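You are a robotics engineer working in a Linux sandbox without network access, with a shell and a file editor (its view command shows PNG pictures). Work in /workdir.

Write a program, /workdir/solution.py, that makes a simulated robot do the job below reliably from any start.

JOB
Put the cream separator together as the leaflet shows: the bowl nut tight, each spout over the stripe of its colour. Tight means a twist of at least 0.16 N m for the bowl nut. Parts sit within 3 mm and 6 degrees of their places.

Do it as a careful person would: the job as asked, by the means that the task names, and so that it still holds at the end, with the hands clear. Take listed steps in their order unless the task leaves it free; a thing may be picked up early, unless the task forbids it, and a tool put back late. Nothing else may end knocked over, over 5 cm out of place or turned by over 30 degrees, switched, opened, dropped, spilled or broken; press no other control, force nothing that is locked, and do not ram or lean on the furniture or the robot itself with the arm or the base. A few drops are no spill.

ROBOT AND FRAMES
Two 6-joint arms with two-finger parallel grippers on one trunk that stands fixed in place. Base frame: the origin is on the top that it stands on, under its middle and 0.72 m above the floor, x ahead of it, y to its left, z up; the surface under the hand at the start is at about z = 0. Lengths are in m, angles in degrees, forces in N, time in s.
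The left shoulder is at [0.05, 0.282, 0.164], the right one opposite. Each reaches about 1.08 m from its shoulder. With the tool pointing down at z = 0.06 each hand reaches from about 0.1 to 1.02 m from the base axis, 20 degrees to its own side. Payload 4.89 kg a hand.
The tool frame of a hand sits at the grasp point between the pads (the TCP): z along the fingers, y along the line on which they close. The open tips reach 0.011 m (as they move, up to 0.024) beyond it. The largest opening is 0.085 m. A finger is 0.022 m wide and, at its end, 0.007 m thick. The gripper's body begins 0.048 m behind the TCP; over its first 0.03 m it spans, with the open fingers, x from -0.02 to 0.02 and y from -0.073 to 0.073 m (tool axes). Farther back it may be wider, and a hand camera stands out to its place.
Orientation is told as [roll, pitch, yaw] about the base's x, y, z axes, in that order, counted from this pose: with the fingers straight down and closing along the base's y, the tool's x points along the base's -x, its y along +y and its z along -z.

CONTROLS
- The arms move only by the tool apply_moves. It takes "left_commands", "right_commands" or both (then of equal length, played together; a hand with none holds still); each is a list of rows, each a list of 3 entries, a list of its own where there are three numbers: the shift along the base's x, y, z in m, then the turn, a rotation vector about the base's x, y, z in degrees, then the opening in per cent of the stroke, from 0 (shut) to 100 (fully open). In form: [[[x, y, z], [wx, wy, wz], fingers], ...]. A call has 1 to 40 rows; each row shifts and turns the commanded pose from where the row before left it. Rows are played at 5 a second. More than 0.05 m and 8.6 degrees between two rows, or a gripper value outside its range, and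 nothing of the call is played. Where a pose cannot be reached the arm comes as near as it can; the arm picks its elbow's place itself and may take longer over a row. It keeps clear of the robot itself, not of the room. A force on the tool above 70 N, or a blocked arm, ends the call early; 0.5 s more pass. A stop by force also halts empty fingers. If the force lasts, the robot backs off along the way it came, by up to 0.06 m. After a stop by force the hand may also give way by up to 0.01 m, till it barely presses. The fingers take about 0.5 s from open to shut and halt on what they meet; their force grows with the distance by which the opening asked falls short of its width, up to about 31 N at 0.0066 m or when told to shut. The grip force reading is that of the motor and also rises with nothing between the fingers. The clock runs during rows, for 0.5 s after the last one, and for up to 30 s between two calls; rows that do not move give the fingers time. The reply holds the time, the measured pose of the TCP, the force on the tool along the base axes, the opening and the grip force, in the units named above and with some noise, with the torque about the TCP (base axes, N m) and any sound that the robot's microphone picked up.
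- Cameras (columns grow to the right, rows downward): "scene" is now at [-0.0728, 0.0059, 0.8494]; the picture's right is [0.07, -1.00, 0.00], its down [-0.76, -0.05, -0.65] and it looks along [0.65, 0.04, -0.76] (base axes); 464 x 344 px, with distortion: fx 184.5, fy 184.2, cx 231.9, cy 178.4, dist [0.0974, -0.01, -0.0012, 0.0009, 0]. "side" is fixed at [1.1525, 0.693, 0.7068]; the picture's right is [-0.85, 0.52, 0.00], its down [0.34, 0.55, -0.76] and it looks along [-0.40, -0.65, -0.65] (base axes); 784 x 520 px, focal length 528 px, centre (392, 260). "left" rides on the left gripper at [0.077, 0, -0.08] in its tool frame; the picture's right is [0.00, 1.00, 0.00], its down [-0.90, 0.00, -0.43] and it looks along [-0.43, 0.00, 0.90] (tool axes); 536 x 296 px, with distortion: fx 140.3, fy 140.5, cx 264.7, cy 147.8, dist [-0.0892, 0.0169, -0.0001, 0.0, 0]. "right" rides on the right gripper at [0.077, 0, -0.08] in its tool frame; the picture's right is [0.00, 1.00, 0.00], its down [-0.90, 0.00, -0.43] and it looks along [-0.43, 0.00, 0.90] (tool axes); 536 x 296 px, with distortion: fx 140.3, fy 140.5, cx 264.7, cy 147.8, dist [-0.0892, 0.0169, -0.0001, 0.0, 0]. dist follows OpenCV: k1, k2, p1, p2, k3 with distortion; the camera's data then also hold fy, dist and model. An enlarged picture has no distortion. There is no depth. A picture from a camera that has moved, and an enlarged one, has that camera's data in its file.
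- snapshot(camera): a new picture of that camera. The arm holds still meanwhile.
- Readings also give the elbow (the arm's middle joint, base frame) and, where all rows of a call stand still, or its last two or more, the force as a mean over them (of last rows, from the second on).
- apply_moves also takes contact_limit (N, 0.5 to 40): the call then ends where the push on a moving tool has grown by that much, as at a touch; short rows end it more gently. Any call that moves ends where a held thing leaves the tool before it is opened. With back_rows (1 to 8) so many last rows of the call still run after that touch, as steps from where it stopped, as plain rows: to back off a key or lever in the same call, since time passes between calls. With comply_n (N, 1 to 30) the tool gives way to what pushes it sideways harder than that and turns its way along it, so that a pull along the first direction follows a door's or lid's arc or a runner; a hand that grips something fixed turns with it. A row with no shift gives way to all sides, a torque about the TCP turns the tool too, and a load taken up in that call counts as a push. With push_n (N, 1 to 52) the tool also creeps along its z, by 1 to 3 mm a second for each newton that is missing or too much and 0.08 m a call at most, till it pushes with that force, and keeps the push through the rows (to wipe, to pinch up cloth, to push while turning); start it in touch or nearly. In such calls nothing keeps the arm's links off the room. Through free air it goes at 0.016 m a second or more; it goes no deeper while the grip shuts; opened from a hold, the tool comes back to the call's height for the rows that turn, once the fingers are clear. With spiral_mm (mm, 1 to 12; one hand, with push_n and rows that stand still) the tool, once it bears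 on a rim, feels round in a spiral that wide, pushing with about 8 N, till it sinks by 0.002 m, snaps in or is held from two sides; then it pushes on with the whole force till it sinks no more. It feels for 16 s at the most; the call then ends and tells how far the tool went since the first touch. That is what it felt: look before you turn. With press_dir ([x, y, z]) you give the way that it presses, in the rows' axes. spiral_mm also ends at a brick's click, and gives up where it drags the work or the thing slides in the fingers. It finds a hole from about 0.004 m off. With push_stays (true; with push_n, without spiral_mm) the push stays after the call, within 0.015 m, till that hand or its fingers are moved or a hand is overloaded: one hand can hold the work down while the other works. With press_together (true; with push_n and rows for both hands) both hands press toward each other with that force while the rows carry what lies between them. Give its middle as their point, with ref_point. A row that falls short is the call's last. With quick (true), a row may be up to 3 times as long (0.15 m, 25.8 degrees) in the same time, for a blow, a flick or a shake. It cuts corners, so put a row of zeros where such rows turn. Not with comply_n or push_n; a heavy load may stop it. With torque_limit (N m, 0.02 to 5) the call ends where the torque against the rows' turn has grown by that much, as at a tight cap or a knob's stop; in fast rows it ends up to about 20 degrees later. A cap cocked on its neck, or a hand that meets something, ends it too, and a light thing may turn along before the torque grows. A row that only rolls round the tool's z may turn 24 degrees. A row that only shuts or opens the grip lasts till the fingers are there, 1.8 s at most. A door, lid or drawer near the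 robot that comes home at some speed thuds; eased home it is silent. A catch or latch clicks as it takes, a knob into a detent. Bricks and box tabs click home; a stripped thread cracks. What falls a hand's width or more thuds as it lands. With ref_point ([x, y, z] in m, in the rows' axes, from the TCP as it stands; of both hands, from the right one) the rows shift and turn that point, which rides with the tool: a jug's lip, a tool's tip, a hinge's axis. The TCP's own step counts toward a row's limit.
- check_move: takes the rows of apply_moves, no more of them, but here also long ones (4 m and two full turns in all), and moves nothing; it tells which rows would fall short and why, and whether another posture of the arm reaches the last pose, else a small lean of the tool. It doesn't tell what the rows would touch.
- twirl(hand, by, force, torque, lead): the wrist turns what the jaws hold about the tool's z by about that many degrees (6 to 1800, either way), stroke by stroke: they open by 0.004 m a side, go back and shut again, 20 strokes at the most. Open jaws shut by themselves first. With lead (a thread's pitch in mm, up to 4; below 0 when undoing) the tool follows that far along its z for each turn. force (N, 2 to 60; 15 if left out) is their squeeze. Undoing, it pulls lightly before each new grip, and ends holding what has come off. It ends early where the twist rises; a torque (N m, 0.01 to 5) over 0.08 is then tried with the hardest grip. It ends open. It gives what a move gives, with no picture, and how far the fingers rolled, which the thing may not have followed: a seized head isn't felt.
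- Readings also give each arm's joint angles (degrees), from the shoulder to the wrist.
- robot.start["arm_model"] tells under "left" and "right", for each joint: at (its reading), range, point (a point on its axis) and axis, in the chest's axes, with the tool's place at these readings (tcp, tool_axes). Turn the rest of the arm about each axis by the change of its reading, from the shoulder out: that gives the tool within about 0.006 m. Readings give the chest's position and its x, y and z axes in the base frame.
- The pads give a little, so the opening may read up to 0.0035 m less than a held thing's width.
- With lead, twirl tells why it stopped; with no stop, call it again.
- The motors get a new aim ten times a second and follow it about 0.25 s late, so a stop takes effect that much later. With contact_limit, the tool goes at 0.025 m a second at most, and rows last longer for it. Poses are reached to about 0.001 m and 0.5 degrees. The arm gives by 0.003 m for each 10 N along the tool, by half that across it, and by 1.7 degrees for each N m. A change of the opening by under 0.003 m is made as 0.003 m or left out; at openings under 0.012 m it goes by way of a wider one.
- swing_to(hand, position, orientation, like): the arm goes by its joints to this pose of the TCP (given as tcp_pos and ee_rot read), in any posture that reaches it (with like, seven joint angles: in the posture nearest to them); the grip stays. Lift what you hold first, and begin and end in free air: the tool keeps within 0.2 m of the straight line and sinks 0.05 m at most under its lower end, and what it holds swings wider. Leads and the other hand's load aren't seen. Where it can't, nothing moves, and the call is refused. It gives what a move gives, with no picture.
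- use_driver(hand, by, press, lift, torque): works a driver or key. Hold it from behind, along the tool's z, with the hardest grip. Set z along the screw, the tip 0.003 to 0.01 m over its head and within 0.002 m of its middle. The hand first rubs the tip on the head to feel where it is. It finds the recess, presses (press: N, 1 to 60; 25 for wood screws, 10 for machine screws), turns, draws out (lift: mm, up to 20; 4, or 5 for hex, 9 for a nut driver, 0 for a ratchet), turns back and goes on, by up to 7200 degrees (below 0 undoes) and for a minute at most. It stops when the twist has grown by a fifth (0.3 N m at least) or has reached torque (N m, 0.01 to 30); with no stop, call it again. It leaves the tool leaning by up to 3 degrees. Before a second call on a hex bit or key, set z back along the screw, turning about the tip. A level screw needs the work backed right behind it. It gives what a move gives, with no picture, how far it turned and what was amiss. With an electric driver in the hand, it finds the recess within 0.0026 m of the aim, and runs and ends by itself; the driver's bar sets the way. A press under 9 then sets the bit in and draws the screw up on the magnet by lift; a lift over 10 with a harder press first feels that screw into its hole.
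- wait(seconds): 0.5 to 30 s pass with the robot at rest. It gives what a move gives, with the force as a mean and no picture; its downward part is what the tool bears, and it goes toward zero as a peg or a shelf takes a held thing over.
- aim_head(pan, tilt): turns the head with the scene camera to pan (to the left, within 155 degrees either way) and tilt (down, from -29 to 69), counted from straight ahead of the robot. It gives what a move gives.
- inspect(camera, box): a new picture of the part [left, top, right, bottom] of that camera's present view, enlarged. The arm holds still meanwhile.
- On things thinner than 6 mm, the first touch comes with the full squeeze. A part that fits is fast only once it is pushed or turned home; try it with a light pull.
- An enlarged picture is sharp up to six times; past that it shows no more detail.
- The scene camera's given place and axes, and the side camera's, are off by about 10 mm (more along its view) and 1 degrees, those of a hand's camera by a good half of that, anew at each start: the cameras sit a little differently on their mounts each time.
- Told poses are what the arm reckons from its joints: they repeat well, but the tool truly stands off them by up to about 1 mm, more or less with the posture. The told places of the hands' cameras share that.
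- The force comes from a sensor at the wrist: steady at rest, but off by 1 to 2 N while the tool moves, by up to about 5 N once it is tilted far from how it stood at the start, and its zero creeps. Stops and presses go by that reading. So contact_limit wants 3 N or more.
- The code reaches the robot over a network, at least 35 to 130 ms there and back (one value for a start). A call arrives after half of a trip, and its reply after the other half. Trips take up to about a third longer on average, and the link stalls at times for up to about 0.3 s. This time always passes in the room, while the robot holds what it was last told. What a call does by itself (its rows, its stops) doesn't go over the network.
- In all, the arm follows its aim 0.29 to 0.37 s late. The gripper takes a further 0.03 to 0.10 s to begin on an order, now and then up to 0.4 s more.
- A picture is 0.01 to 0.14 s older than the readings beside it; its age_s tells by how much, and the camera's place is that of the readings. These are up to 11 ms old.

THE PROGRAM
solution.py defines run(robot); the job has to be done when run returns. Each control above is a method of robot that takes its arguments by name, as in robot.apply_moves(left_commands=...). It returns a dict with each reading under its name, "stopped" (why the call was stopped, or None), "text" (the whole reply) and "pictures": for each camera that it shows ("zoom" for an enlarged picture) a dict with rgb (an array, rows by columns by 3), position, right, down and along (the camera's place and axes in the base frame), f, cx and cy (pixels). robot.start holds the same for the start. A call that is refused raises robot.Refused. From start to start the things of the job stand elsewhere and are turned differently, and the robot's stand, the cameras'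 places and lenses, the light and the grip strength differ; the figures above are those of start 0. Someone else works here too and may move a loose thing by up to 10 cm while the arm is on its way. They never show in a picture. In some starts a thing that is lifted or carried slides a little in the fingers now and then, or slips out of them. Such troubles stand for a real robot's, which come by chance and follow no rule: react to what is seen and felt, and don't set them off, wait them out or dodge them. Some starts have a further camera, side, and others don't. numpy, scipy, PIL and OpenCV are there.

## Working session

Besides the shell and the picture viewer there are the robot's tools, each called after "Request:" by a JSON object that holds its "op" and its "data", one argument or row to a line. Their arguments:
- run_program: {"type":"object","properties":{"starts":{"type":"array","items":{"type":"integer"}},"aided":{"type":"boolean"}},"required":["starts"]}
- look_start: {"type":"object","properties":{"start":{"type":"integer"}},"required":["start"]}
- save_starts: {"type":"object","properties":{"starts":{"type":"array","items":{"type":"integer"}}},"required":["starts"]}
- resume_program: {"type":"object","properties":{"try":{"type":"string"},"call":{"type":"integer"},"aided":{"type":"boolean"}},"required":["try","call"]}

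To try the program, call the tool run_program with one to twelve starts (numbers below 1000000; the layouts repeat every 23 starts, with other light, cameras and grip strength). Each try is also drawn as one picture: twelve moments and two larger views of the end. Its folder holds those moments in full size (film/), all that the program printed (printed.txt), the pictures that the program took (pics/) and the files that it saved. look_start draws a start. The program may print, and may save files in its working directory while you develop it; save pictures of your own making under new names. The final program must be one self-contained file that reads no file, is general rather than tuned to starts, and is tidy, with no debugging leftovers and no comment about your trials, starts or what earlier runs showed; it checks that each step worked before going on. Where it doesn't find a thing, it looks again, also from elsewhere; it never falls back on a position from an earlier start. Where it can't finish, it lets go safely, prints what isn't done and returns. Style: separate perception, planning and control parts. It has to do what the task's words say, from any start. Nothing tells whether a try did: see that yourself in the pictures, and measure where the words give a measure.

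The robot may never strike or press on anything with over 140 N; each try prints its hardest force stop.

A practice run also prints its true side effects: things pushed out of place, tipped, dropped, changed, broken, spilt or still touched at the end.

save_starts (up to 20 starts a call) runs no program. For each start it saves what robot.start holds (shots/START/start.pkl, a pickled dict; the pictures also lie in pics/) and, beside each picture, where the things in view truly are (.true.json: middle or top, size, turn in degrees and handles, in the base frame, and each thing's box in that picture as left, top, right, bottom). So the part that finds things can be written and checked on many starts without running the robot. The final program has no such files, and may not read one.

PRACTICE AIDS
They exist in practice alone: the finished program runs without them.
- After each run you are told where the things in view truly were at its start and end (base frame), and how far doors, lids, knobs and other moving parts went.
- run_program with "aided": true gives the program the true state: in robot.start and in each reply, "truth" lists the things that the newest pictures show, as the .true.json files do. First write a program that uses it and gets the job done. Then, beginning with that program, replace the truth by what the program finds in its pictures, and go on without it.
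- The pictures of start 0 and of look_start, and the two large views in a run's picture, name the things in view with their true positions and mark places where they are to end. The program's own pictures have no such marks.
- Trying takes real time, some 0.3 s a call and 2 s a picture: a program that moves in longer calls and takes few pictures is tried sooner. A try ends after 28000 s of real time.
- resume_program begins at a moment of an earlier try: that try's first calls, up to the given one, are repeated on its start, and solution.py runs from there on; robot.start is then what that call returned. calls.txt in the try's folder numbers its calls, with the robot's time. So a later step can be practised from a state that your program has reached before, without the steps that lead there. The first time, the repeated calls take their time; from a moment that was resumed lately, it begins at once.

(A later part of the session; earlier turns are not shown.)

```bash
cd /workdir && cat src/40_scene.py src/50_arm.py src/55_room.py
```

```text
# --------------------------------------------------------------------------- perception: the scene

SEEN = 0.24
ENOUGH_EDGE = 25
STRIPE_WIDTH = 32
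STRIPE_RINGS = ((0.0595, 0.063, 2), (0.058, 0.066, 1.5), (0.053, 0.0702, 0), (0.0505, 0.0702, 0))


@dataclass(eq=False)
class Thing:
    """A thing where it was last seen. It is lost once a picture shows that it is no longer there.
    Its misses are the tool's poses in grips that failed."""
    kind: Kind
    pose: Pose
    lost: bool = False
    misses: list = field(default_factory=list)

    @property
    def solid(self):
        return self.kind.shape, self.pose

    @property
    def middle(self):
        return self.pose.out(self.kind.body.middle)

    @property
    def points(self):
        return self.pose.out(self.kind.shape.skin)

    def clashes(self, other):
        """Whether the two cannot both be where they are thought to be."""
        apart = gap(self.middle, other.middle)
        return apart < 0.012 or (apart < 0.25 and other.kind.shape.distance(
            other.pose.into(self.pose.out(self.kind.body.skin))).min() < -0.0015)


def hues(colours):
    logs = np.log(colours + 8)
    return logs[..., [0, 2]] - logs[..., [1]]


def framing(views, point):
    return [view for view in views if view.frames(point, -15)] or views


def lying(shape, middle, direction, tilt):
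    R = turn("z", direction) @ turn("y", tilt)
    return Pose(middle - R @ shape.middle, R)


def squared(kind, pose):
    """The same pose, with a turn about the part's own axis that does not depend on how it was found."""
    if kind.has_tube:
        return pose
    if pose.tilt < 45:
        return Pose(pose.p, between(UP, pose.axis))
    return Pose(pose.p, turn("z", heading(pose.axis)) @ turn("y", pose.tilt))


def rest_leeway(kind, pose):
    return spread(4, 6, 6) if pose.tilt > 1 else spread((4, 4, 1.2 * (kind is not dasher)), 0, 4 * kind.has_tube)


def rated(views, kind, found, others=()):
    """A fit whose support also counts how well the colour matches, and that each piece is there."""
    support, pose = found.support, found.pose
    for part in kind.shape.parts if len(kind.shape.pieces) > 1 else ():
        piece = fit(views, part, pose, spread(0.2), [(kind.shape, pose), *others], reach=0.0005)
        if piece.count > found.count / 5:
            support = min(support, np.sqrt(found.support * piece.support))
    colours = np.vstack([view.colours(kind.shape, pose, others) for view in views])
    off = np.linalg.norm(np.median(hues(colours), axis=0) - kind.hue) if len(colours) else 1.0
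    return Fit(squared(kind, pose), support * np.exp(-0.5 * (max(0.0, off - 0.12) / 0.14) ** 2), found.count)


def fit_standing(views, kind, rough):
    """The fit of an upright thing near a rough pose; of a spout, with the tube where the pictures show it."""
    leeway = rest_leeway(kind, rough)
    if kind.has_tube:
        place = fit(views, kind.body, rough, leeway, reach=0.004).pose.p
        rough = max((Pose(place, turn("z", yaw)) for yaw in range(0, 360, 2)),
                    key=lambda at: scan(views, kind.shape.parts[1], at, np.zeros((1, 3)), 0.003, [(kind.shape, at)])[0])
    return fit(views, kind.shape, rough, leeway, reach=0.004)


def fit_lying_stopper(views, rough):
    """The fit of the stopper near a rough pose: on the board, on the table or across the board's edge."""
    middle = rough.out(STOPPER.middle) * [1, 1, 0]
    poses = [lying(STOPPER, middle + UP * height, heading(rough.axis) + off, tilt) for off in (-6, 0, 6, 174, 180, 186)
             for tilt, height in ((84, 0.009), (84, 0.019), (75, 0.015), (95, 0.015))]
    return locate(views, STOPPER, poses, (0.02, 0.02, 0), rest_leeway(stopper, rough), step=0.002)


def find_leaflet(views):
    """The fit of the leaflet on its easel."""
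    poses = [Pose((0.55, -0.35, -0.001), turn("z", yaw) @ turn("y", -29.3)) for yaw in range(-12, 13, 4)]
    shifts = lattice((0.12, 0.25, 0), 0.005)
    scores = np.array([scan(views, LEAFLET, pose, shifts, 0.005) for pose in poses])
    k, j = np.unravel_index(scores.argmax(), scores.shape)
    poses = [Pose(poses[k].p + shifts[j], turn("z", yaw) @ poses[k].R) for yaw in range(-5, 6)]
    return locate(views, LEAFLET, poses, (0.02, 0.02, 0), spread((10, 10, 0), 0, 3))


def find_stripes(views, stand, solids):
    """The headings of the blue and the yellow stripe on the stand's red shoulder, or None."""
    outward = np.array([level(degrees) for degrees in range(360)])
    fading, blueness = np.zeros((2, 360)), np.zeros((2, 360))
    for view, (radius, height, slope) in product(views, STRIPE_RINGS):
        points, normals = stand.p + outward * radius + UP * height, unit(outward * slope + UP)
        shown = view.visible(points + normals * 0.001, normals, solids)
        shown &= (unit(view.camera.p - points) * normals).sum(1) > 0.2
        red, blue = hues(sample(view.rgb, view.project(points))).T
        blueness += [blue * shown, shown]
        for k in (1, 2, 3):
            both = np.roll(shown, k) & np.roll(shown, -k)
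            fading += [(np.roll(red, k) - np.roll(red, -k)) * both, both]
    fading, blueness = (total / np.maximum(count, 1) for total, count in (fading, blueness))
    sides = np.maximum([np.roll(fading, STRIPE_WIDTH // 2), -np.roll(fading, -STRIPE_WIDTH // 2)], 0)
    scores = np.sqrt(sides.prod(0))
    first = scores.argmax()
    second = (scores * (np.abs(wrap(np.arange(360) - first)) > STRIPE_WIDTH)).argmax()
    (less, yellow), (more, blue) = sorted((np.roll(blueness, 12 - k)[:25].mean(), k) for k in (first, second))
    return {milk_spout: blue, cream_spout: yellow} if scores[second] > 0.07 and more - less > 0.08 else None


def find_held(views, thing, tool, held_point, others):
    """The fit of a thing in the fingers, which may have slid there or turned about the held point."""
    frame = Pose(tool.out(held_point), tool.R)
    for span, swings in ((0.005, (-4, 0, 4)), (0.016, range(-30, 31, 6))):
        poses = [frame * Pose(R=turn("y", swing)) * frame.inverse() * thing.pose for swing in swings]
        found = locate(views, thing.kind.shape, poses, (span,) * 3, spread((3, 1.5, 3), (2.5, 5), 3), others, frame)
        if found.support > 1.5 * SEEN:
            break
    return found


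class Scene:
    """What is known of the table: the loose things, the stack from the stand up, and what never moves."""

    def __init__(self):
        self.loose, self.stack, self.perches, self.furniture = [], [], [], {}
        self.board, self.spots, self.stripes = None, [], None

    def solids(self, *without):
        return self.perches + [thing.solid for thing in self.stack + self.loose if thing not in without]

    def is_free(self, thing, but=None):
        return not any(thing.clashes(other) for other in self.stack + self.loose if other is not but and not other.lost)

    def lacks(self, kind):
        return sum(thing.kind is kind for thing in self.loose + self.stack) < kind.count

    def candidates(self, views, kind, region, heights=(), but=None):
        """The likeliest free places of a kind of thing in a region, the best first."""
        choices = [[Pose(UP * height)] for height in {kind.height, *heights}]
        if kind is stopper:
            choices.append([lying(STOPPER, UP * 0.015, direction, 84) for direction in range(0, 360, 15)])
        found = []
        for rests in choices:
            wanted = kind.count + 5 + len(rests) // 3
            for rough in sweep(views, kind.body, rests, region, wanted, lambda pose: self.is_free(Thing(kind, pose), but)):
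                near = framing(views, rough.out(kind.body.middle))
                one = fit_lying_stopper(near, rough) if rough.tilt > 45 else fit_standing(near, kind, rough)
                found.append(rated(near, kind, one))
        return sorted(found, key=lambda one: -one.support)

    def add_loose(self, views, kinds, region):
        """Adds the things of some kinds that the pictures show and that are not known yet."""
        offers = [(found, kind) for kind in kinds if self.lacks(kind) for found in self.candidates(views, kind, region)]
        for found, kind in sorted(offers, key=lambda offer: -offer[0].support):
            thing = Thing(kind, found.pose)
            if found.support > SEEN and self.lacks(kind) and self.is_free(thing):
                self.loose.append(thing)
                if kind.perch:
                    self.perches.append((kind.perch, Pose((*thing.pose.p[:2], BOARD))))

    def mark_stand(self, views, region):
        """Whether one of the pictures, which need not agree closely, shows the stand; it then begins the stack."""
        fits = [found for view in views for found in self.candidates([view], base, region)[:1] if found.count > 6 * ENOUGH_EDGE]
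        best = max(fits, key=lambda found: found.support, default=None)
        if best and best.support > 1.3 * SEEN:
            self.stack = [Thing(base, Pose((*best.pose.p[:2], BOARD)))]
        return bool(self.stack)

    def mark_dasher(self, views, region):
        """Whether the pictures show the dasher in a region."""
        found = [found for found in self.candidates(views, dasher, region)[:1] if found.support > SEEN]
        if found:
            self.furniture[DASHER_BLADES] = found[0].pose
        return bool(found)

    def mark_leaflet(self, views):
        """Whether the pictures show the leaflet standing."""
        found = views and find_leaflet(views)
        if found and found.support > SEEN:
            self.furniture[LEAFLET_ROOM] = found.pose
        return LEAFLET_ROOM in self.furniture

    def mark_board(self):
        """Takes the ground between the things for the board, and keeps the arms off the rest of the table."""
        places = np.array([thing.pose.p for thing in self.stack + self.loose])
        outline = cv2.convexHull(places[:, :2].astype(np.float32))
        self.spots = [spot for spot in self.stack[0].pose.p + lattice((0.5, 0.8, 0), 0.03)
                      if cv2.pointPolygonTest(outline, spot[:2].tolist(), True) > 0.015]
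        self.board = Block(places.min(0) - [0.15, 0.08, 0], places.max(0) + [0.08, 0.1, 0])
        for low, high in (((0.135, -0.19, 0), (0.33, 0.3, 0.125)), ((0.3, self.board.high[1] + 0.05, 0), (1.1, 1.2, 0.16))):
            self.furniture[Shape(Block(low, high), spacing=0.1)] = Pose()

    def confirm(self, views, thing, span=0.008):
        """Whether the pictures show a thing near its place, which is then set right; None if they can't tell."""
        kind, others = thing.kind, self.solids(thing)
        found = locate(views, kind.shape, [thing.pose], (span, span, 0), rest_leeway(kind, thing.pose), others)
        if found.count < ENOUGH_EDGE:
            return None
        found = rated(views, kind, found, others)
        if found.support > SEEN:
            thing.pose = found.pose
        return bool(found.support > SEEN)

    def search(self, views, thing, region):
        """Whether the pictures show a lost thing somewhere in a region, where it is then taken to be."""
        best = Fit(thing.pose, SEEN, 0)
        for found in self.candidates(views, thing.kind, region, (0.0, BOARD), thing):
            there = Thing(thing.kind, found.pose)
            found.support *= 0.7 ** sum(gap(there.middle, miss.p) < 0.03 for miss in thing.misses)
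            if found.support > best.support and self.is_free(there, thing):
                best = found
        thing.pose, thing.lost = best.pose, not best.count
        return not thing.lost

    def sight_stack(self, views, mouth, others):
        """Whether the pictures show the stack round a point near its place, which is then set right."""
        origin = self.stack[0].pose
        shape = Shape(*((solid, origin.inverse() * thing.pose * place)
                        for thing in self.stack for solid, place in thing.kind.shape.pieces), spacing=0.02)
        found = locate(views, shape, [origin], (0.004, 0.004, 0), spread((1.5, 1.5, 0.7)), others, Pose(mouth))
        if found.count < ENOUGH_EDGE or found.support < SEEN:
            return False
        for thing in self.stack:
            thing.pose = thing.pose.shifted(found.pose.p - origin.p)
        return True

    def take_seat(self, views, thing, step):
        """Whether the pictures show a thing on its seat; it then joins the stack. Else it is taken to be
        where they show it, or lost."""
        kind, seat = thing.kind, self.seat(step)
        found = locate(views, kind.shape, [seat.raised(0.007)], (0.002, 0.002, 0.009),
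                       spread((1.2, 1.2, 4), 4, 4 * kind.has_tube), self.solids(thing))
        pose, height = squared(kind, found.pose), found.pose.p[2] - seat.p[2]
        thing.lost = found.support < SEEN or height < (-0.0018 if self.stack[-1].kind is kind else -0.005)
        thing.pose = seat if thing.lost else pose
        askew = max(pose.tilt, abs(wrap(pose.yaw - seat.yaw)))
        if thing.lost or height > step.doubt or gap(pose.p, seat.p) > 0.002 or askew > 3.5:
            return False
        thing.pose = Pose(seat.p, turn("z", pose.yaw))
        self.loose.remove(thing)
        self.stack.append(thing)
        return True

    def seat(self, step):
        """The pose that a step's part is to end in."""
        onto = next(thing for thing in self.stack if thing.kind is step.onto)
        yaw = self.stripes[step.kind] if step.kind.has_tube else 0
        return Pose((*onto.pose.p[:2], self.stack[0].pose.p[2] + step.seat), turn("z", yaw))

    def part(self, step):
        """The loose thing that a step is to be done with, or None."""
        things = [thing for thing in self.loose if thing.kind is step.kind]
        return min(things, key=lambda thing: (thing.lost, gap(thing.pose.p, self.stack[0].pose.p)), default=None)

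    def ahead(self, step):
        """The scene as it will be when a step's turn has come."""
        later = copy(self)
        later.stack = list(self.stack)
        for earlier in STEPS[len(self.stack) - 1:STEPS.index(step)]:
            later.loose = [thing for thing in later.loose if thing is not later.part(earlier)]
            later.stack.append(Thing(earlier.kind, later.seat(earlier)))
        return later
# --------------------------------------------------------------------------- planning: the arms

SPARE_REACH = 0.008


class Arm:
    """The kinematics of one arm with its elbow up, measured off the robot's own model."""

    def __init__(self, model, chest):
        point, axis = np.array(model["point"]) + chest, np.array(model["axis"])
        self.root, side = point[0], axis[1]
        centre = point[5] + axis[5] * ((point[6] - point[5]) @ axis[5])
        flat = point - np.outer((point - self.root) @ side, side)
        self.upper, self.fore = np.linalg.norm(flat[3] - flat[1]), np.linalg.norm(flat[4] - flat[3])
        self.upper_offset, self.fore_offset, self.offset = (np.array([point[1], point[3], centre]) - self.root) @ side
        self.wrist = np.linalg.norm(centre - point[5])
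        self.hand = np.linalg.norm(np.array(model["tcp"]) + chest - centre)
        self.roll_range = model["range"][6][1] - 5

    def bearing(self, tool):
        """The heading of the arm's plane with the tool at that pose."""
        centre = tool.p - tool.axis * self.hand - self.root
        return heading(centre) - np.degrees(np.arcsin(np.clip(self.offset / np.hypot(*centre[:2]), -1, 1)))

    def posture(self, tool):
        """The links as (one end, other end, radius), the wrist's roll and the reach that is left."""
        bearing = self.bearing(tool)
        out, side = level(bearing), level(bearing + 90)
        centre = tool.p - tool.axis * self.hand
        across = np.cross(tool.axis, side)
        forward = unit(across)
        wrist = centre - forward * self.wrist
        target = wrist - side * self.offset - self.root
        span = np.linalg.norm(target)
        spare = self.upper + self.fore - span if np.linalg.norm(across) > 0.4 and span > 0.3 else -1.0
        opening = np.arccos(np.clip((self.upper ** 2 + span ** 2 - self.fore ** 2) / (2 * self.upper * span), -1, 1))
        rise = np.arctan2(target[2], target @ out) + opening
        elbow = self.root + self.upper * (out * np.cos(rise) + UP * np.sin(rise))
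        inner = side * np.sign(self.offset)
        bulge = elbow - 0.025 * unit(elbow - self.root) + side * self.upper_offset
        links = [(self.root + side * self.upper_offset, elbow + side * self.upper_offset, 0.056),
                 (bulge + inner * 0.01, bulge - inner * 0.02, 0.080),
                 (elbow + side * self.upper_offset + inner * 0.02, elbow, 0.062),
                 (elbow + side * self.fore_offset, self.root + target + side * self.fore_offset, 0.045),
                 (self.root + target - inner * 0.02, wrist, 0.047),
                 (wrist - forward * 0.02, centre, 0.047),
                 (centre - tool.axis * 0.02, tool.p - tool.axis * 0.125, 0.047)]
        roll = np.degrees(np.arctan2(-tool.R[:, 1] @ forward, tool.R[:, 1] @ np.cross(forward, tool.axis)))
        return links, roll, spare

    def strain(self, tool):
        """A cost for a pose that grows as the arm nears the end of its reach or of its roll."""
        _, roll, spare = self.posture(tool)
        if spare < SPARE_REACH or abs(roll) > self.roll_range - 8:
            return np.inf
        return max(0.0, 1 - spare / 0.05) * 2 + (roll / self.roll_range) ** 4

    def glide(self, a, b, shift=0.045, swing=8.0):
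        """Tool poses after a up to b, turning the way round that the wrist's range allows."""
        ends = np.array([tool_angles(a.R), tool_angles(b.R)])
        for angles, tool in zip(ends, (a, b)):
            straight = self.bearing(tool) + self.posture(tool)[1]
            angles[0] = straight + wrap(angles[0] - straight)
        turning = np.linalg.norm(ends[1] - ends[0])
        count = max(1, int(np.ceil(max(np.linalg.norm(b.p - a.p) / shift, turning / swing) - 1e-9)))
        return [Pose(a.p + (b.p - a.p) * s, tool_axes(*(ends[0] + (ends[1] - ends[0]) * s)))
                for s in np.arange(1, count + 1) / count]
# --------------------------------------------------------------------------- planning: free space

CLOSE, WIDE = 0.002, 0.014
TRAVEL_FLOOR = 0.10


@lru_cache(maxsize=None)
def gripper_points(millimetres):
    """Points on the gripper at an opening, each with the room that it needs beyond that of the pads."""
    blocks = finger_blocks(millimetres * MM) + HOUSING
    skins = [block.surface(0.005 if k < 4 else 0.009)[0] for k, block in enumerate(blocks)]
    needs = [np.full(len(skin), 0.0 if k < 4 else 0.002 if k < 11 else 0.005) for k, skin in enumerate(skins)]
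    return np.vstack(skins), np.concatenate(needs)


def link_balls(links):
    """Balls, as centres and radii, that fill an arm's links."""
    chains = [np.linspace(a, b, int(np.linalg.norm(b - a) / 0.025) + 2) for a, b, _ in links]
    return np.vstack(chains), np.concatenate([np.full(len(chain), link[2]) for chain, link in zip(chains, links)])


def load_points(shape, held):
    """Some points on a shape that is held at a pose in the tool's frame."""
    return held.out(shape.skin[::len(shape.skin) // 500 + 1])


class Room:
    """What one arm has to keep clear of: solids as (shape, pose), the table top and the other arm's links.
    It travels above all that stands loose on the table, since that may have been moved."""

    def __init__(self, arm, solids, other):
        self.arm, self.solids, self.other = arm, solids, link_balls(other)

    def _clearance(self, points, needs, enough, floor):
        least = min(enough, (points[:, 2] - needs).min() - floor)
        low, high = points.min(0) - needs.max() - enough, points.max(0) + needs.max() + enough
        for shape, pose in self.solids:
            if least < 0:
                break
            middle = pose.out(shape.middle)
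            if (middle > low - shape.radius).all() and (middle < high + shape.radius).all():
                inside = pose.into(points)
                reach = (needs + least)[:, None]
                near = ((inside > shape.bounds.low - reach) & (inside < shape.bounds.high + reach)).all(1)
                if near.any():
                    least = min(least, (shape.distance(inside[near]) - needs[near]).min())
        return least

    def arm_room(self, tool, enough=CLOSE):
        """The least free space round the arm's links; -1 if the arm can't be there."""
        links, roll, spare = self.arm.posture(tool)
        if spare < SPARE_REACH or abs(roll) > self.arm.roll_range:
            return -1.0
        centres, radii = link_balls(links)
        apart = np.linalg.norm(centres[:, None] - self.other[0], axis=2) - radii[:, None] - self.other[1]
        return self._clearance(centres, radii, enough, 0.0) if apart.min() > WIDE else -1.0

    def clearance(self, tool, width, load=None, enough=WIDE, floor=0.0):
        """The least free space round the gripper and the points that it carries; -1 if the arm can't be there."""
        if self.arm_room(tool) < CLOSE:
            return -1.0
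        points, needs = gripper_points(round(width / MM))
        if load is not None:
            points, needs = np.vstack([points, load]), np.pad(needs, (0, len(load)))
        return self._clearance(tool.out(points), needs, enough, floor)

    def roomy(self, tool, width, load=None, margin=WIDE):
        """Whether the hand can travel through a pose."""
        return self.clearance(tool, width, load, margin, TRAVEL_FLOOR) >= margin

    def hover(self, tool, width, is_good, way=UP):
        """The nearest good pose on a free straight way off a pose, or None."""
        for far in np.arange(0.008, 0.25, 0.008):
            there = tool.shifted(way * far)
            if self.clearance(there, width, None, CLOSE) < CLOSE:
                break
            if far > 0.03 and is_good(there):
                return there
        return None

    def above(self, tool, widths, load):
        """The lowest pose at or over a pose through which the hand can travel with its fingers at these widths."""
        poses = (tool.raised(rise) for rise in np.arange(0, 0.25, 0.008))
        return next((at for at in poses if all(self.roomy(at, width, load, WIDE - 0.002) for width in widths)), None)

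    def passable(self, a, b, width, load):
        """Whether the straight way between two poses is free; its start is taken for granted."""
        path = self.arm.glide(a, b, 0.018, 8.0)
        return all(self.roomy(tool, width, load, WIDE - 0.003) for tool in path[::-4] + path)

    def route(self, a, b, width, load=None):
        """The corners of a short free way from a to b, or None."""
        nodes = [end.raised(rise) for end in (a, b) for rise in (0.04, 0.09, 0.15, 0.23)]
        halfway = self.arm.glide(a, b)
        for tool, (pull, inward), height in product((a, halfway[len(halfway) // 2], b), ((0.08, 0), (0.2, 0), (0.15, 0.12)),
                                                    (0.2, 0.3, 0.42)):
            shift = -level(self.arm.bearing(tool)) * pull - [0, inward * np.sign(self.arm.root[1]), 0]
            nodes.append(Pose([*(tool.p + shift)[:2], height], tool.R))
        if self.passable(a, b, width, load):
            return [b]
        nodes = [b, a] + [node for node in nodes if self.roomy(node, width, load)]
        queue, came = [(0.0, 0.0, 1, 1)], {}
        while queue:
            _, cost, k, last = heapq.heappop(queue)
            if k in came or (k != last and not self.passable(nodes[last], nodes[k], width, load)):
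                continue
            came[k] = last
            if k == 0:
                corners = []
                while k != 1:
                    corners, k = [nodes[k], *corners], came[k]
                return corners
            for j in set(range(len(nodes))) - set(came):
                further = cost + np.linalg.norm(nodes[j].p - nodes[k].p) + 0.05
                heapq.heappush(queue, (further + np.linalg.norm(nodes[j].p - b.p), further, j, k))
        return None

    def vantage(self, camera, target, distance, turned):
        """A free pose of the open hand from which its camera looks down on the target, and how far it
        leans for that; or None. The hand is turned so far from the arm's bearing."""
        bearing = self.arm.bearing(Pose(target, DOWN))
        for lean, sideways in [(0, 0), *product((12, 24, 36), (0, -50, 50))]:
            R = spin(level(bearing + sideways - 90) * np.radians(lean)) @ tool_axes(bearing + turned)
            tool = Pose(target - R @ (turn("y", -15) @ UP * distance + camera.p), R)
            if self.roomy(tool, STROKE):
                return tool, lean
        return None
```

```bash
cd /workdir && cat src/60_plan.py src/70_hand.py
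```

```text
# --------------------------------------------------------------------------- planning: grips and transfers

OTHER = {"left": "right", "right": "left"}
PARKS = {"left": Pose((0.45, 0.32, 0.43), DOWN), "right": Pose((0.45, -0.29, 0.43), DOWN)}


@dataclass
class Stop:
    """A pose of the tool at a part, and the pose off it where its free travel ends and begins.
    The part has some drop left from there."""
    tool: Pose
    hover: Pose
    drop: float = 0.0
    cost: float = 0.0


@dataclass
class Transfer:
    """How a hand takes a thing from a start to a goal, which is a step's seat if a step is given.
    The hold is the tool's pose in the thing's frame."""
    side: str
    grip: Grip
    point: np.ndarray
    hold: Pose
    pick: Stop
    place: Stop
    start: Pose
    goal: Pose
    step: Step


class Planner:
    """Chooses hands, grips and poses. While one hand works, the other is taken to be at its stand."""

    def __init__(self, scene, arms, stands=PARKS):
        self.scene, self.arms, self.stands = scene, arms, stands

    def beside(self, side, tool):
        """A planner for the time that one hand stays at a pose."""
        return Planner(self.scene, self.arms, {**self.stands, side: tool})

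    def room(self, side, without=None, plus=()):
        other = self.stands[OTHER[side]]
        solids = self.scene.solids(without) + [*self.scene.furniture.items(), (OPEN_HAND, other), *plus]
        return Room(self.arms[side], solids, self.arms[OTHER[side]].posture(other)[0])

    def stop(self, side, thing, grip, pose, hold, drop=0.0):
        """The stop at which the hand takes or leaves a thing that is at a pose, or None. It may leave it
        up to some drop higher, where the fingers have room."""
        bare, full = self.room(side, thing), self.room(side, thing, [(thing.kind.shape, pose)])
        floor = min(pose.out(thing.kind.shape.skin)[:, 2].min(), BOARD) - 0.0025
        for rise in np.arange(0, drop + 1e-6, 0.002):
            tool = (pose * hold).raised(rise)
            if all(bare.clearance(tool, width, None, CLOSE, floor) >= CLOSE for width in (grip.opening, grip.width)):
                break
        else:
            return None
        load = load_points(thing.kind.shape, hold.inverse())
        hover = bare.hover(tool, grip.opening, lambda at: bare.roomy(at, grip.width, load) and full.roomy(at, grip.opening))
        tight = 2 - (bare.clearance(tool.raised(0.006), grip.opening, None, 0.01) + bare.arm_room(tool, 0.01)) / 0.01
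        return hover and Stop(tool, hover, rise, 2 * tight + 20 * rise)

    @staticmethod
    def holds(kind, final, spacing):
        """Ways to hold a kind of thing as (cost, grip, pitch, its holds all round)."""
        for rank, grip in enumerate(kind.grips):
            for (order, pitch), wall in product(enumerate(grip.pitches), (1, -1) if grip.radius else (1,)):
                holds = [grip.tool(azimuth, pitch, wall) for azimuth in range(0, 360, spacing)
                         if not kind.has_tube or abs(wrap(azimuth + 90 * wall)) > 40]
                if grip.fits or not final:
                    yield 1.5 * rank + 0.2 * order, grip, pitch, holds

    def transfer(self, thing, start, goal, step=None):
        """The best way to take a thing from a start to a goal in one grip, or None. Grips like those
        that have missed are the last choice."""
        return self._transfer(thing, start, goal, step, 15) or self._transfer(thing, start, goal, step, 6)

    def _transfer(self, thing, start, goal, step, spacing):
        queue, ways, stops = [], [], {}
        for side, (cost, grip, pitch, holds) in product(self.arms, list(self.holds(thing.kind, step, spacing))):
            arm, screw = self.arms[side], step.screw if step else 0
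            picks = [arm.strain(start * hold) + 3 * sum(np.trace(tool.R.T @ start.R @ hold.R) > 2.3 for tool in thing.misses)
                     for hold in holds]
            places = [arm.strain(goal * hold) if arm.posture(goal * hold)[1] - screw > -arm.roll_range else np.inf
                      for hold in holds]
            for (i, first), (j, second) in product(enumerate(picks), enumerate(places)):
                if first + second < np.inf and (i == j or not thing.kind.has_tube and goal.tilt < 45):
                    turning = np.arccos(np.clip((start * holds[i]).R[:, 1] @ (goal * holds[j]).R[:, 1], -1, 1))
                    queue.append((cost + first + second + 0.15 * turning, len(ways), i, j, False))
            ways.append((side, grip, pitch, holds))
        heapq.heapify(queue)
        routes = 0
        while queue and routes < 6:
            cost, way, i, j, checked = heapq.heappop(queue)
            side, grip, pitch, holds = ways[way]
            for key, pose, drop in (((way, i, 0), start, 0.0), ((way, j, 1), goal, grip.drop)):
                if key not in stops:
                    stops[key] = self.stop(side, thing, grip, pose, holds[key[1]], drop)
                if not stops[key]:
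                    break
            else:
                pick, place = stops[way, i, 0], stops[way, j, 1]
                if not checked:
                    heapq.heappush(queue, (cost + pick.cost + place.cost, way, i, j, True))
                    continue
                routes += 1
                if self.room(side, thing).route(pick.hover, place.hover, grip.width,
                                                load_points(thing.kind.shape, holds[i].inverse())):
                    turned = goal * holds[j] * holds[i].inverse()
                    return Transfer(side, grip, grip.point(pitch), holds[i], pick, place, start, turned, step)
        return None

    def free_rests(self, thing):
        """Poses in which a thing can be set down on the board, at a few spots with the most room round them."""
        others = [other for other in self.scene.solids(thing)]
        spots = np.array(self.scene.spots)
        room = np.min([shape.distance(pose.into(spots + UP * 0.012)) for shape, pose in others], axis=0)
        far = np.linalg.norm(spots - self.scene.stack[0].pose.p + [0.1, 0, 0], axis=1)
        chosen = []
        for spot in spots[np.argsort(0.2 * far - np.minimum(room, thing.kind.shape.radius + 0.02))]:
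            if len(chosen) < 4 and all(gap(spot, other) > 0.1 for other in chosen):
                chosen.append(spot)
        for spot, direction in product(chosen, (180, 90, 270, 0) if thing.kind.has_tube or thing.kind is stopper else (0,)):
            pose = Pose(spot, turn("z", direction))
            if thing.kind is stopper:
                pose = lying(STOPPER, spot + UP * 0.009, direction, 84)
            points = pose.out(thing.kind.shape.skin)
            if min(shape.distance(at.into(points)).min() for shape, at in others) > 0.008:
                yield pose

    def fitting(self, thing, step, start=None):
        """The way to take a thing to its seat in one grip when its step's turn has come, or None."""
        then = self.scene.ahead(step)
        return Planner(then, self.arms).transfer(thing, start or thing.pose, then.seat(step), step)

    def relay(self, thing, step):
        """The way to move a thing to a place on the board from which it can be fitted, or None."""
        for rest in self.free_rests(thing):
            first = self.transfer(thing, thing.pose, rest)
            if first and self.fitting(thing, step, start=rest):
                return first
        return None

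    def refuge(self, thing, way):
        """The way to set down a thing that is held: where it was taken from, or else elsewhere on the board."""
        origin = [way.start] if way.start.p[2] < 0.04 else []
        for rest, turned in product([*origin, *self.free_rests(thing)], (0, 45, -45, 90, -90, 135, -135, 180)):
            goal = rest if thing.kind.has_tube else rest * Pose(R=turn("z", turned))
            place = self.stop(way.side, thing, way.grip, goal, way.hold, way.grip.drop)
            if place:
                return replace(way, place=place, goal=goal, step=None)
        return None

    def tightening(self, nut_thing, hood_thing):
        """The hand that holds the hood, its stop there and the other hand's stop at the nut; or None."""
        options = []
        for side, arm in self.arms.items():
            nut_hold = nut.grips[0].tool(self.arms[OTHER[side]].bearing(Pose(nut_thing.pose.p, DOWN)), 0)
            lowest = (Pose(nut_thing.pose.p) * nut_hold).raised(-NUT_RUN)
            room = self.beside(OTHER[side], lowest).room(side, None, [(TURNING_HAND, lowest)])
            for azimuth, pitch in product(range(0, 360, 6), HOOD_HOLD.pitches):
                tool = Pose(hood_thing.pose.p) * HOOD_HOLD.tool(azimuth, pitch)
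                if arm.strain(tool) < np.inf and room.clearance(tool, STROKE, None, CLOSE) >= CLOSE:
                    options.append((arm.strain(tool) - 100 * room.arm_room(tool, 0.02), side, tool, nut_hold))
        for _, side, tool, nut_hold in sorted(options, key=lambda option: option[0]):
            room, then = self.room(side), self.beside(side, tool)
            ways = (unit(UP - tool.axis * slant) for slant in (0, 0.7))
            hover = next(filter(None, (room.hover(tool, STROKE, lambda at: room.roomy(at, STROKE), way) for way in ways)), None)
            turner = hover and then.stop(OTHER[side], nut_thing, nut.grips[0], Pose(nut_thing.pose.p), nut_hold)
            if turner and room.route(PARKS[side], hover, STROKE) and then.room(OTHER[side]).route(
                    PARKS[OTHER[side]], turner.hover, nut.grips[0].opening):
                return side, Stop(tool, hover), turner
        return None
# --------------------------------------------------------------------------- control: one hand

TOUCH = 4.0


class Trouble(Exception):
    """Something went otherwise than planned."""


class Hand:
    """An arm with its gripper and camera. While it holds a thing, held is that thing's pose in the tool's frame."""

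    def __init__(self, robot, side, readings):
        self.robot, self.side, self.readings = robot, side, readings
        self.arm = Arm(readings["arm_model"][side], np.array(readings["chest position"]))
        self.lens = readings["pictures"][side]
        self.told_camera = self.pose.inverse() * View(self.lens).told
        self.mount, self.opening = Pose(), STROKE
        self.thing = self.held = self.way = None

    def reading(self, name):
        return np.array(self.readings[f"{self.side}_{name}"])

    @property
    def pose(self):
        turned = Rotation.from_euler("xyz", self.reading("ee_rot"), degrees=True).as_matrix()
        return Pose(self.reading("tcp_pos"), turned @ DOWN)

    @property
    def width(self):
        return float(self.reading("gripper_width"))

    @property
    def load(self):
        return load_points(self.thing.kind.shape, self.held) if self.thing else None

    def call(self, control, **arguments):
        try:
            reply = getattr(self.robot, control)(**arguments)
        except self.robot.Refused as refusal:
            raise Trouble(f"the robot refused {control}: {refusal}") from refusal
        self.readings.update(reply)
        if self.thing:
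            self.thing.pose = self.pose * self.held
        return reply

    def play(self, path, **limits):
        """Moves through the poses of a path, one to a row. Returns whether a limit ended it."""
        poses = [self.pose, *path]
        rows = [[(b.p - a.p).tolist(), Rotation.from_matrix(b.R @ a.R.T).as_rotvec(degrees=True).tolist(),
                 100 * self.opening / STROKE] for a, b in zip(poses, poses[1:])]
        for first in range(0, len(rows), 40):
            reply = self.call("apply_moves", **{f"{self.side}_commands": rows[first:first + 40]}, **limits)
            if self.thing and not self.grips(self.way.grip, 0.005):
                self.thing.lost, self.thing = True, None
                raise Trouble("it slipped out of the fingers")
            if reply["stopped"] and limits and "asked" in reply["stopped"]:
                return True
            if reply["stopped"] or "out of reach" in reply["text"]:
                raise Trouble(f"the {self.side} arm stopped short: {reply['stopped'] or 'out of reach'}")
        return False

    def path(self, goals, step, pause):
        """The poses along straight lines from goal to goal, with some rows at rest at each corner."""
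        path = [self.pose]
        for goal in goals:
            path += path[-1:] * pause * (len(path) > 1) + self.arm.glide(path[-1], goal, step)
        return path[1:] + path[-1:]

    def go(self, *goals, step=0.045):
        self.play(self.path(goals, step, 2))

    def feel(self, *goals):
        """Moves slowly, and returns whether it touched something on its way."""
        return self.play(self.path(goals, 0.005, 1), contact_limit=TOUCH)

    def rise(self, height):
        self.go(self.pose.raised(height), step=0.02)

    def roll(self, degrees, lead=0.0, step=20, **limits):
        """Turns about the upright, rising by a lead for each turn. Returns whether a limit ended it."""
        start, count = self.pose, int(abs(degrees) / step - 1e-6) + 1
        path = [Pose(start.p + UP * lead * turned / 360, turn("z", turned) @ start.R)
                for turned in np.linspace(0, degrees, count + 1)[1:]]
        return self.play(path, **limits)

    def fingers(self, opening):
        if opening != self.opening:
            self.opening = opening
            self.play([self.pose])

    def grips(self, grip, tolerance=0.003):
        """Whether the fingers stand as they do on a part in that grip."""
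        return max(0.0015, grip.width - tolerance - 0.001) < self.width < grip.width + tolerance

    def twist(self):
        """The torque with which the tool is turned back about the upright."""
        return float(np.mean([self.call("wait", seconds=0.5)[f"{self.side}_moment"][2] for _ in range(3)]))

    def pictures(self, *groups):
        """An enlarged picture of each group of points that is in the camera's view."""
        views = []
        for points in groups:
            q = (self.pose * self.told_camera * self.mount).into(points)
            flat, (k1, k2) = q[:, :2] / np.maximum(q[:, 2:], 0.02), self.lens.get("dist", (0, 0))[:2]
            square = np.minimum((flat ** 2).sum(1, keepdims=True), 5)
            uv = flat * (1 + k1 * square + k2 * square ** 2) * self.lens["f"] + [self.lens["cx"], self.lens["cy"]]
            size = np.shape(self.lens["rgb"])[1::-1]
            low, high = np.clip(uv.min(0) - 5, 0, size), np.clip(uv.max(0) + 6, 0, size)
            if (high - low).min() >= 10 and q[:, 2].max() > 0.02:
                reply = self.call("inspect", camera=self.side, box=[int(x) for x in (*low, *high)])
                views.append(View(reply["pictures"]["zoom"], self.mount, self.pose, self.width))
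        return views
```

```bash
cd /workdir && cat src/75_crew.py src/80_fitter.py src/90_job.py
```

```text
# --------------------------------------------------------------------------- control: travelling and looking

SHOULDER_LOOKOUTS = (Pose((0.34, -0.15, 0.38), tool_axes(-100, 12)), Pose((0.36, -0.2, 0.36), tool_axes(-60, 0)))
LEAFLET_LOOKOUTS = (Pose((0.62, -0.28, 0.38), tool_axes(165, 15)), Pose((0.68, -0.22, 0.36), tool_axes(150, 20)))
BY_SHOULDER = Block((0.14, -0.42, 0.1), (0.30, -0.1, 0.16))
BY_LEAFLET = Block((0.35, -0.75, 0), (0.7, 0.1, 0.28))
TABLE = Block((0.46, -0.68, 0), (1.04, 0.55, 0.05))
STRIPS = (("right", -0.30, -0.44), ("right", -0.12, -0.12), ("left", 0.06, 0.06), ("left", 0.33, 0.33))
TILES = ((0.64, 0.34, 5, (0.62, 0.80)), (0.84, 0.30, 20, (0.90,)))
CALIBRATION = ((0, 0.27), (-120, 0.17), (0, 0.16), (120, 0.17), (160, 0.25))


class Crew:
    """The two hands on their ways through free space."""

    def __init__(self, robot, scene):
        readings = dict(robot.start)
        self.hands = {side: Hand(robot, side, readings) for side in OTHER}
        self.planner = Planner(scene, {side: hand.arm for side, hand in self.hands.items()})

    def travel(self, hand, goal, opening=None):
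        """Takes a hand to a pose, or as low over it as there is room. Returns whether there was a way."""
        other = self.hands[OTHER[hand.side]]
        room, load = self.planner.beside(other.side, other.pose).room(hand.side, hand.thing), hand.load
        width = opening or hand.width
        start, end = room.above(hand.pose, {hand.width, width}, load), room.above(goal, {width}, load)
        corners = start and end and room.route(start, end, width, load)
        if not corners:
            return False
        if start.p[2] > hand.pose.p[2]:
            hand.go(start, step=0.02)
        hand.fingers(opening or hand.opening)
        hand.go(*corners)
        return True

    def is_parked(self, side):
        return np.linalg.norm(self.hands[side].pose.p - PARKS[side].p) < 0.005

    def park(self, side):
        return self.is_parked(side) or self.travel(self.hands[side], PARKS[side])

    def bring(self, side, goal, opening=STROKE):
        """Parks the other hand and takes this one to a pose. Returns whether there was a way."""
        return self.park(OTHER[side]) and self.travel(self.hands[side], goal, opening)


class Scout:
    """Takes the pictures that keep the scene up to date."""

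    def __init__(self, crew, scene):
        self.crew, self.scene = crew, scene

    def views_from(self, side, lookout, *groups):
        return self.crew.hands[side].pictures(*groups) if self.crew.bring(side, lookout) else []

    def views_of(self, points, target, distance, turned, sides=OTHER):
        """A picture of some points, by the hand that looks down best on a target; none if neither gets there."""
        offers = []
        for side in sides:
            vantage = self.crew.planner.room(side).vantage(self.crew.hands[side].told_camera, target, distance, turned)
            if vantage:
                offers.append((vantage[1] + 15 * self.crew.is_parked(side), side, vantage[0]))
        views = (self.views_from(side, tool, points) for _, side, tool in sorted(offers))
        return next(filter(None, views), [])

    def survey(self, offset=0.0):
        """Pictures of the whole table, for each hand."""
        views = {side: [] for side in OTHER}
        for (side, y, strip), (x, z, pitch, tiles) in product(STRIPS, TILES):
            groups = [Block((tile - 0.11, strip - 0.19, 0), (tile + 0.11, strip + 0.19, 0.05)).corners for tile in tiles]
            views[side] += self.views_from(side, Pose((x, y + offset, z), tool_axes(0, pitch)), *groups)
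        return views

    def find_furniture(self):
        """Finds what stands in the right arm's way, and returns the pictures of the dasher and of the leaflet."""
        dasher_views, leaflet_views = [], []
        for lookout in SHOULDER_LOOKOUTS:
            dasher_views += self.views_from("right", lookout, BY_SHOULDER.corners)
            if self.scene.mark_dasher(dasher_views, BY_SHOULDER):
                dasher_views += self.crew.hands["right"].pictures(self.scene.furniture[DASHER_BLADES].out(DASHER.skin))
                break
        for lookout in LEAFLET_LOOKOUTS:
            leaflet_views += self.views_from("right", lookout, BY_LEAFLET.corners)
            if self.scene.mark_leaflet(leaflet_views):
                return dasher_views, leaflet_views
        raise Trouble("the leaflet does not stand in sight, and may lie on the parts")

    def calibrate(self, hand):
        """Finds how a hand's camera sits, from pictures of the stand; returns those."""
        stand, views = self.scene.stack[0], []
        points = drum(stand.pose.p - UP * 0.005, 0.085, 0.09)
        for turned, distance in CALIBRATION:
            views += self.views_of(points, stand.pose.p + UP * 0.07, distance, turned, [hand.side])
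        if len(views) < 3:
            raise Trouble(f"the {hand.side} hand cannot look at the stand from all sides")
        hand.mount, stand.pose = calibrate(views, BASE, stand.pose, hand.mount)
        return views

    def take_stock(self):
        """Finds the furniture, the stand with its stripes, and the parts."""
        scene, hands = self.scene, self.crew.hands
        for hand in hands.values():
            hand.rise(0.39 - hand.pose.p[2])
        dasher_views, leaflet_views = self.find_furniture()
        views = {side: [] for side in OTHER}
        for offset in (0.0, 0.05):
            views = {side: views[side] + more for side, more in self.survey(offset).items()}
            if scene.mark_stand(views["left"] + views["right"], TABLE):
                break
        else:
            raise Trouble("the stand is not in sight")
        close = self.calibrate(hands["left"]) + self.calibrate(hands["right"])
        for side, group in (*views.items(), ("right", dasher_views + leaflet_views)):
            for view in group:
                view.mount(hands[side].mount)
        scene.mark_dasher(dasher_views, BY_SHOULDER)
        scene.mark_leaflet(leaflet_views)
        scene.add_loose(views["left"] + views["right"], ON_BOARD, TABLE)
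        scene.mark_board()
        scene.add_loose(views["left"] + views["right"], [stopper], scene.board)
        scene.stripes = find_stripes(close, scene.stack[0].pose, scene.solids())
        for turned in (60, -60, 150):
            if not scene.stripes:
                close += self.views_of(scene.stack[0].points, scene.stack[0].middle, 0.2, turned)
                scene.stripes = find_stripes(close, scene.stack[0].pose, scene.solids())
        if not scene.stripes:
            raise Trouble("the stripes on the stand cannot be made out")

    def find(self, thing):
        """Looks for a lost thing: round its last place from several sides, then all over the table."""
        spot, views = thing.middle * [1, 1, 0], []
        near = Block(spot - [0.14, 0.14, 0], spot + [0.14, 0.14, 0.05])
        for turned in (0, 120, -120):
            views += self.views_of(near.corners, spot, 0.3, turned)
            if len(views) > 1 and self.scene.search(views, thing, near):
                return
        self.scene.search(sum(self.survey().values(), views), thing, TABLE)

    def part(self, step):
        """The thing that a step is to be done with; it is looked for if its place is not known."""
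        if not self.scene.part(step):
            self.scene.add_loose(sum(self.survey(0.05).values(), []), [step.kind], TABLE)
        thing = self.scene.part(step)
        if thing and thing.lost:
            self.find(thing)
        if not thing or thing.lost:
            raise Trouble("it is not in sight")
        return thing

    def check(self, hand, thing):
        """Sets a thing's place right by a close picture; it must still be there."""
        if self.scene.confirm(hand.pictures(thing.points), thing) is False:
            thing.lost = True
            raise Trouble(f"the {thing.kind.name} is not where it was")

    def check_round(self, hand, thing):
        """Makes sure, from where a hand is, that the things round a thing have not been moved."""
        views = hand.pictures(drum(thing.middle * [1, 1, 0], 0.18, 0.05))
        for other in self.scene.loose:
            if other is not thing and not other.lost and gap(other.middle, thing.middle) < 0.19:
                place = other.pose
                if self.scene.confirm(views, other) is False and self.scene.confirm(hand.pictures(other.points), other) is False:
                    other.lost = True
                    self.find(other)
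                    raise Trouble(f"the {other.kind.name} has been moved")
                if gap(other.pose.p, place.p) < 0.004:
                    other.pose = place
# --------------------------------------------------------------------------- control: fitting the parts

NUDGES = [np.zeros(3)] + [level(degrees) * far for far, first in ((0.0012, 0), (0.0024, 30))
                          for degrees in np.array([0, 180, 120, 300, 240, 60]) + first]
OVER_MOUTH = 0.006
SNUG, TIGHT, WELL_TIGHT = 0.07, 0.19, 0.23


class Fitter:
    """Picks parts up, sets them in their places and tightens the nut."""

    def __init__(self, crew, scout, scene):
        self.crew, self.scout, self.scene, self.planner = crew, scout, scene, crew.planner

    def bring(self, side, goal, opening):
        if not self.crew.bring(side, goal, opening):
            raise Trouble(f"the {side} hand has no free way")
        return self.crew.hands[side]

    @staticmethod
    def lower(hand, tool):
        """Brings a hand over a pose and down to it; returns whether it touched something."""
        over = Pose((*tool.p[:2], max(tool.p[2], hand.pose.p[2])), tool.R)
        return hand.feel(over, tool) if hand.pose.apart(over) > 0.001 else hand.feel(tool)

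    def grasp(self, hand, tool, grip):
        """Lowers the open hand to a pose and shuts it on what should be there."""
        if hand.pose.apart(tool) > 0.0008 and self.lower(hand, tool) and hand.pose.p[2] > tool.p[2] + 0.002:
            raise Trouble("the fingers met something on their way")
        hand.fingers(grip.squeeze)
        if not hand.grips(grip):
            width = hand.width
            hand.fingers(grip.opening)
            raise Trouble(f"the fingers shut to {width / MM:.0f} mm, not to {grip.width / MM:.0f} mm")

    def pick(self, thing, way):
        hand, planned = self.bring(way.side, way.pick.hover, way.grip.opening), thing.pose
        self.scout.check(hand, thing)
        self.scout.check_round(hand, thing)
        if planned.apart(thing.pose) > 0.004 and not self.planner.stop(way.side, thing, way.grip, thing.pose, way.hold):
            raise Trouble("it stands otherwise than it seemed to")
        hover, tool = hand.pose.p[2], thing.pose * way.hold
        over = tool.raised(max(0.02, thing.points[:, 2].max() - tool.out(way.point)[2] + way.grip.depth + 0.008))
        if hover > over.p[2] + 0.02:
            if self.lower(hand, over):
                raise Trouble("the hand met something on its way")
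            self.scout.check(hand, thing)
        try:
            self.grasp(hand, thing.pose * way.hold, way.grip)
        except Trouble:
            thing.misses.append(hand.pose)
            raise
        hand.thing, hand.held, hand.way = thing, way.hold.inverse(), way
        hand.rise(hover - hand.pose.p[2])
        return hand

    def goal(self, way):
        return Pose(self.scene.seat(way.step).p, way.goal.R) if way.step else way.goal

    def sight_stack(self, hand, step, views=()):
        mouth = self.scene.seat(step).raised(step.mouth - step.seat).p
        views = [*views, *hand.pictures(drum(mouth - UP * 0.03, 0.03 if step.onto is foot else 0.05, 0.03))]
        self.scene.sight_stack(views, mouth, [thing.solid for thing in self.scene.loose])

    def sight_load(self, hand):
        """Sets right by a picture how the thing sits in the fingers, and returns that picture."""
        views = hand.pictures(hand.thing.points)
        found = find_held(views, hand.thing, hand.pose, hand.way.point, self.scene.solids(hand.thing))
        if found.support > SEEN and found.count > ENOUGH_EDGE:
            hand.held, hand.thing.pose = hand.pose.inverse() * found.pose, found.pose
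        return views

    def aim(self, hand, way):
        """The tool's pose that has the held thing at its goal, and how far over that it has to let go."""
        goal, R = self.goal(way), way.place.tool.R
        axis = (R @ hand.held.R)[:, 2]
        share = max(0.0, 1 - way.grip.slack / max(angle(axis, goal.axis), 0.001))
        R = between(axis, axis + share * (goal.axis - axis)) @ R
        if hand.thing.kind.has_tube:
            R = turn("z", wrap(goal.yaw - Pose(R=R @ hand.held.R).yaw)) @ R
        tool = Pose(goal.p - R @ hand.held.p, R)
        room = self.planner.room(hand.side, hand.thing)
        for drop in np.arange(way.place.drop, 1.5 * way.grip.drop + 1e-6, 0.002):
            if room.clearance(tool.raised(drop), way.grip.opening, None, CLOSE, -0.004) > -0.002:
                return tool, drop
        raise Trouble("it has slid too far in the fingers")

    def line_up(self, hand, way, height):
        """Brings the held thing to a height over its goal, till the pictures show it there."""
        for look in range(5):
            views = self.sight_load(hand)
            if look and way.step and not way.step.blind:
                self.sight_stack(hand, way.step, views)
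            tool, drop = self.aim(hand, way)
            tool = tool.raised(max(height, drop + 0.002))
            if look and hand.pose.apart(tool) < 0.0025:
                return
            if self.lower(hand, tool):
                hand.rise(0.01)
        raise Trouble("it cannot be lined up with its place")

    def place(self, hand, way):
        """Carries the held thing to its goal, lets it down there and lets go."""
        if not self.crew.travel(hand, way.place.hover):
            raise Trouble("there is no free way to carry it")
        hover = hand.pose.p[2]
        height = OVER_MOUTH + (way.step.mouth - way.step.seat if way.step else 0.015)
        for nudge in NUDGES:
            self.line_up(hand, way, height)
            tool, drop = self.aim(hand, way)
            touched = self.lower(hand, tool.shifted(nudge).raised(drop or -0.004))
            if not touched or hand.pose.p[2] < tool.p[2] + drop + 0.003:
                break
            hand.rise(tool.p[2] + height - hand.pose.p[2] + 0.001)
        else:
            raise Trouble("it does not go into its place")
        if way.step and way.step.screw:
            hand.roll(-way.step.screw, THREAD_LEAD, torque_limit=SNUG)
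        thing, hand.thing = hand.thing, None
        hand.fingers(way.grip.opening)
        thing.pose = squared(thing.kind, self.goal(way))
        hand.rise(max(0.02, hover - hand.pose.p[2]))

    def verify(self, hand, thing, step):
        """Makes sure by pictures that a thing sits on its seat, and counts it to the stack."""
        seat = self.scene.seat(step)
        points = seat.out(thing.kind.shape.skin)
        points = np.vstack([points, points + UP * 0.01])
        views = hand.pictures(points)
        for turned in (90, -90, None):
            if self.scene.take_seat(views, thing, step):
                return
            if turned:
                thing.pose = seat
                views += self.scout.views_of(points, seat.out(thing.kind.shape.middle), 0.22, turned)
        raise Trouble("it does not sit right")

    def move(self, thing, way):
        if way.step and way.step.blind:
            self.sight_stack(self.bring(way.side, way.place.tool.raised(0.04), way.grip.opening), way.step)
        hand = self.pick(thing, way)
        self.place(hand, way)
        if way.step:
            self.verify(hand, thing, way.step)

    def let_go(self):
        """Frees both hands; what one of them carries is set down on the board."""
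        for hand in self.crew.hands.values():
            if hand.thing:
                way = self.planner.refuge(hand.thing, hand.way)
                if not way:
                    raise Trouble("there is no place to set it down")
                self.place(hand, way)
            elif hand.opening < hand.width - 0.002:
                hand.fingers(min(STROKE, hand.width + 0.015))

    @staticmethod
    def wind_back(hand, end):
        """Lets go of the nut and rolls back to the end of the wrist's range."""
        hand.fingers(nut.grips[0].width + 0.009)
        hand.roll(end - hand.arm.posture(hand.pose)[1], step=23)

    def screw(self, hand, place):
        """Turns the nut down stroke by stroke, and on till it is tight. Returns the torque that it reached."""
        end, snug = hand.arm.roll_range - 10, False
        for _ in range(16):
            self.wind_back(hand, end)
            rest = hand.twist() if snug else 0.0
            self.grasp(hand, Pose(place, hand.pose.R), nut.grips[0])
            for _ in range(14) if snug else ():
                hand.roll(-10, THREAD_LEAD)
                twist = hand.twist() - rest
                if twist > WELL_TIGHT:
                    break
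            if snug and twist > SNUG:
                return twist
            snug = hand.roll(-end - hand.arm.posture(hand.pose)[1], THREAD_LEAD, torque_limit=SNUG)
            place = (*place[:2], hand.pose.p[2])
        raise Trouble("the nut turns without getting tight")

    def tighten(self):
        """One hand holds the bowl by its hood while the other turns the nut tight."""
        hood_thing, nut_thing = self.scene.stack[-2:]
        plan = self.planner.tightening(nut_thing, hood_thing)
        if not plan:
            raise Trouble("there is no room to hold the bowl")
        side, hold, turning = plan
        holder = self.bring(side, hold.hover, STROKE)
        self.grasp(holder, hold.tool, HOOD_HOLD)
        turner = self.crew.hands[OTHER[side]]
        if not self.crew.travel(turner, turning.hover, nut.grips[0].opening):
            raise Trouble("there is no free way to the nut")
        twist = self.screw(turner, turning.tool.p)
        nut_thing.pose = nut_thing.pose.raised(turner.pose.p[2] - turning.tool.p[2])
        turner.fingers(nut.grips[0].opening)
        turner.rise(0.04)
        self.crew.park(turner.side)
        holder.fingers(STROKE)
        holder.go(hold.hover, step=0.02)
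        if twist < TIGHT:
            raise Trouble(f"the nut reached only {twist:.2f} N m")
# --------------------------------------------------------------------------- the job

ATTEMPTS = 7


class Job:
    """Works through the leaflet's steps, and tries anew whatever goes wrong."""

    def __init__(self, robot):
        self.scene = Scene()
        self.crew = Crew(robot, self.scene)
        self.scout = Scout(self.crew, self.scene)
        self.fitter = Fitter(self.crew, self.scout, self.scene)
        self.tight = False

    def insist(self, task, action):
        """Repeats an action till it says that the task is done."""
        for _ in range(ATTEMPTS):
            try:
                self.fitter.let_go()
                if action():
                    return
            except Trouble as trouble:
                print(f"{task}: {trouble}")
        raise Trouble(f"{task} failed again and again")

    def fetch_ahead(self, step):
        """Moves a later part to a better place, if the growing stack is about to put it out of reach."""
        planner = self.crew.planner
        for later in STEPS[STEPS.index(step) + 1:] if self.tight else ():
            thing = self.scene.part(later)
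            if thing and not thing.lost and not planner.fitting(thing, later):
                way = planner.relay(thing, later)
                if way:
                    self.fitter.move(thing, way)

    def fit(self, step):
        """Fits a step's part, or else moves it to where it can be taken up for that."""
        self.fetch_ahead(step)
        thing, planner = self.scout.part(step), self.crew.planner
        way = planner.fitting(thing, step) or planner.relay(thing, step)
        if not way:
            thing.lost = True
            raise Trouble("no hand can take it from where it is")
        self.fitter.move(thing, way)
        return way.step

    def tighten(self):
        self.fitter.tighten()
        self.tight = True
        return True

    def assemble(self):
        if not self.scene.stack:
            self.scout.take_stock()
        while len(self.scene.stack) <= len(STEPS):
            step = STEPS[len(self.scene.stack) - 1]
            if self.scene.stack[-1].kind is nut and not self.tight:
                self.insist("tightening the nut", self.tighten)
            else:
                self.insist(f"fitting the {step.kind.name}", lambda: self.fit(step))

    def withdraw(self):
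        try:
            self.fitter.let_go()
            for side in OTHER:
                self.crew.park(side)
        except Trouble as trouble:
            print(f"withdrawing the hands: {trouble}")

    def report(self):
        undone = [f"the {step.kind.name} is not fitted" for step in STEPS[max(len(self.scene.stack) - 1, 0):]]
        undone += ["the nut is not tight"] * (not self.tight)
        print(f"Not done: {'; '.join(dict.fromkeys(undone))}." if undone else "The separator is together.")


def run(robot):
    job = Job(robot)
    try:
        job.assemble()
    except Trouble as trouble:
        print(f"Giving up: {trouble}")
    job.withdraw()
    job.report()
```

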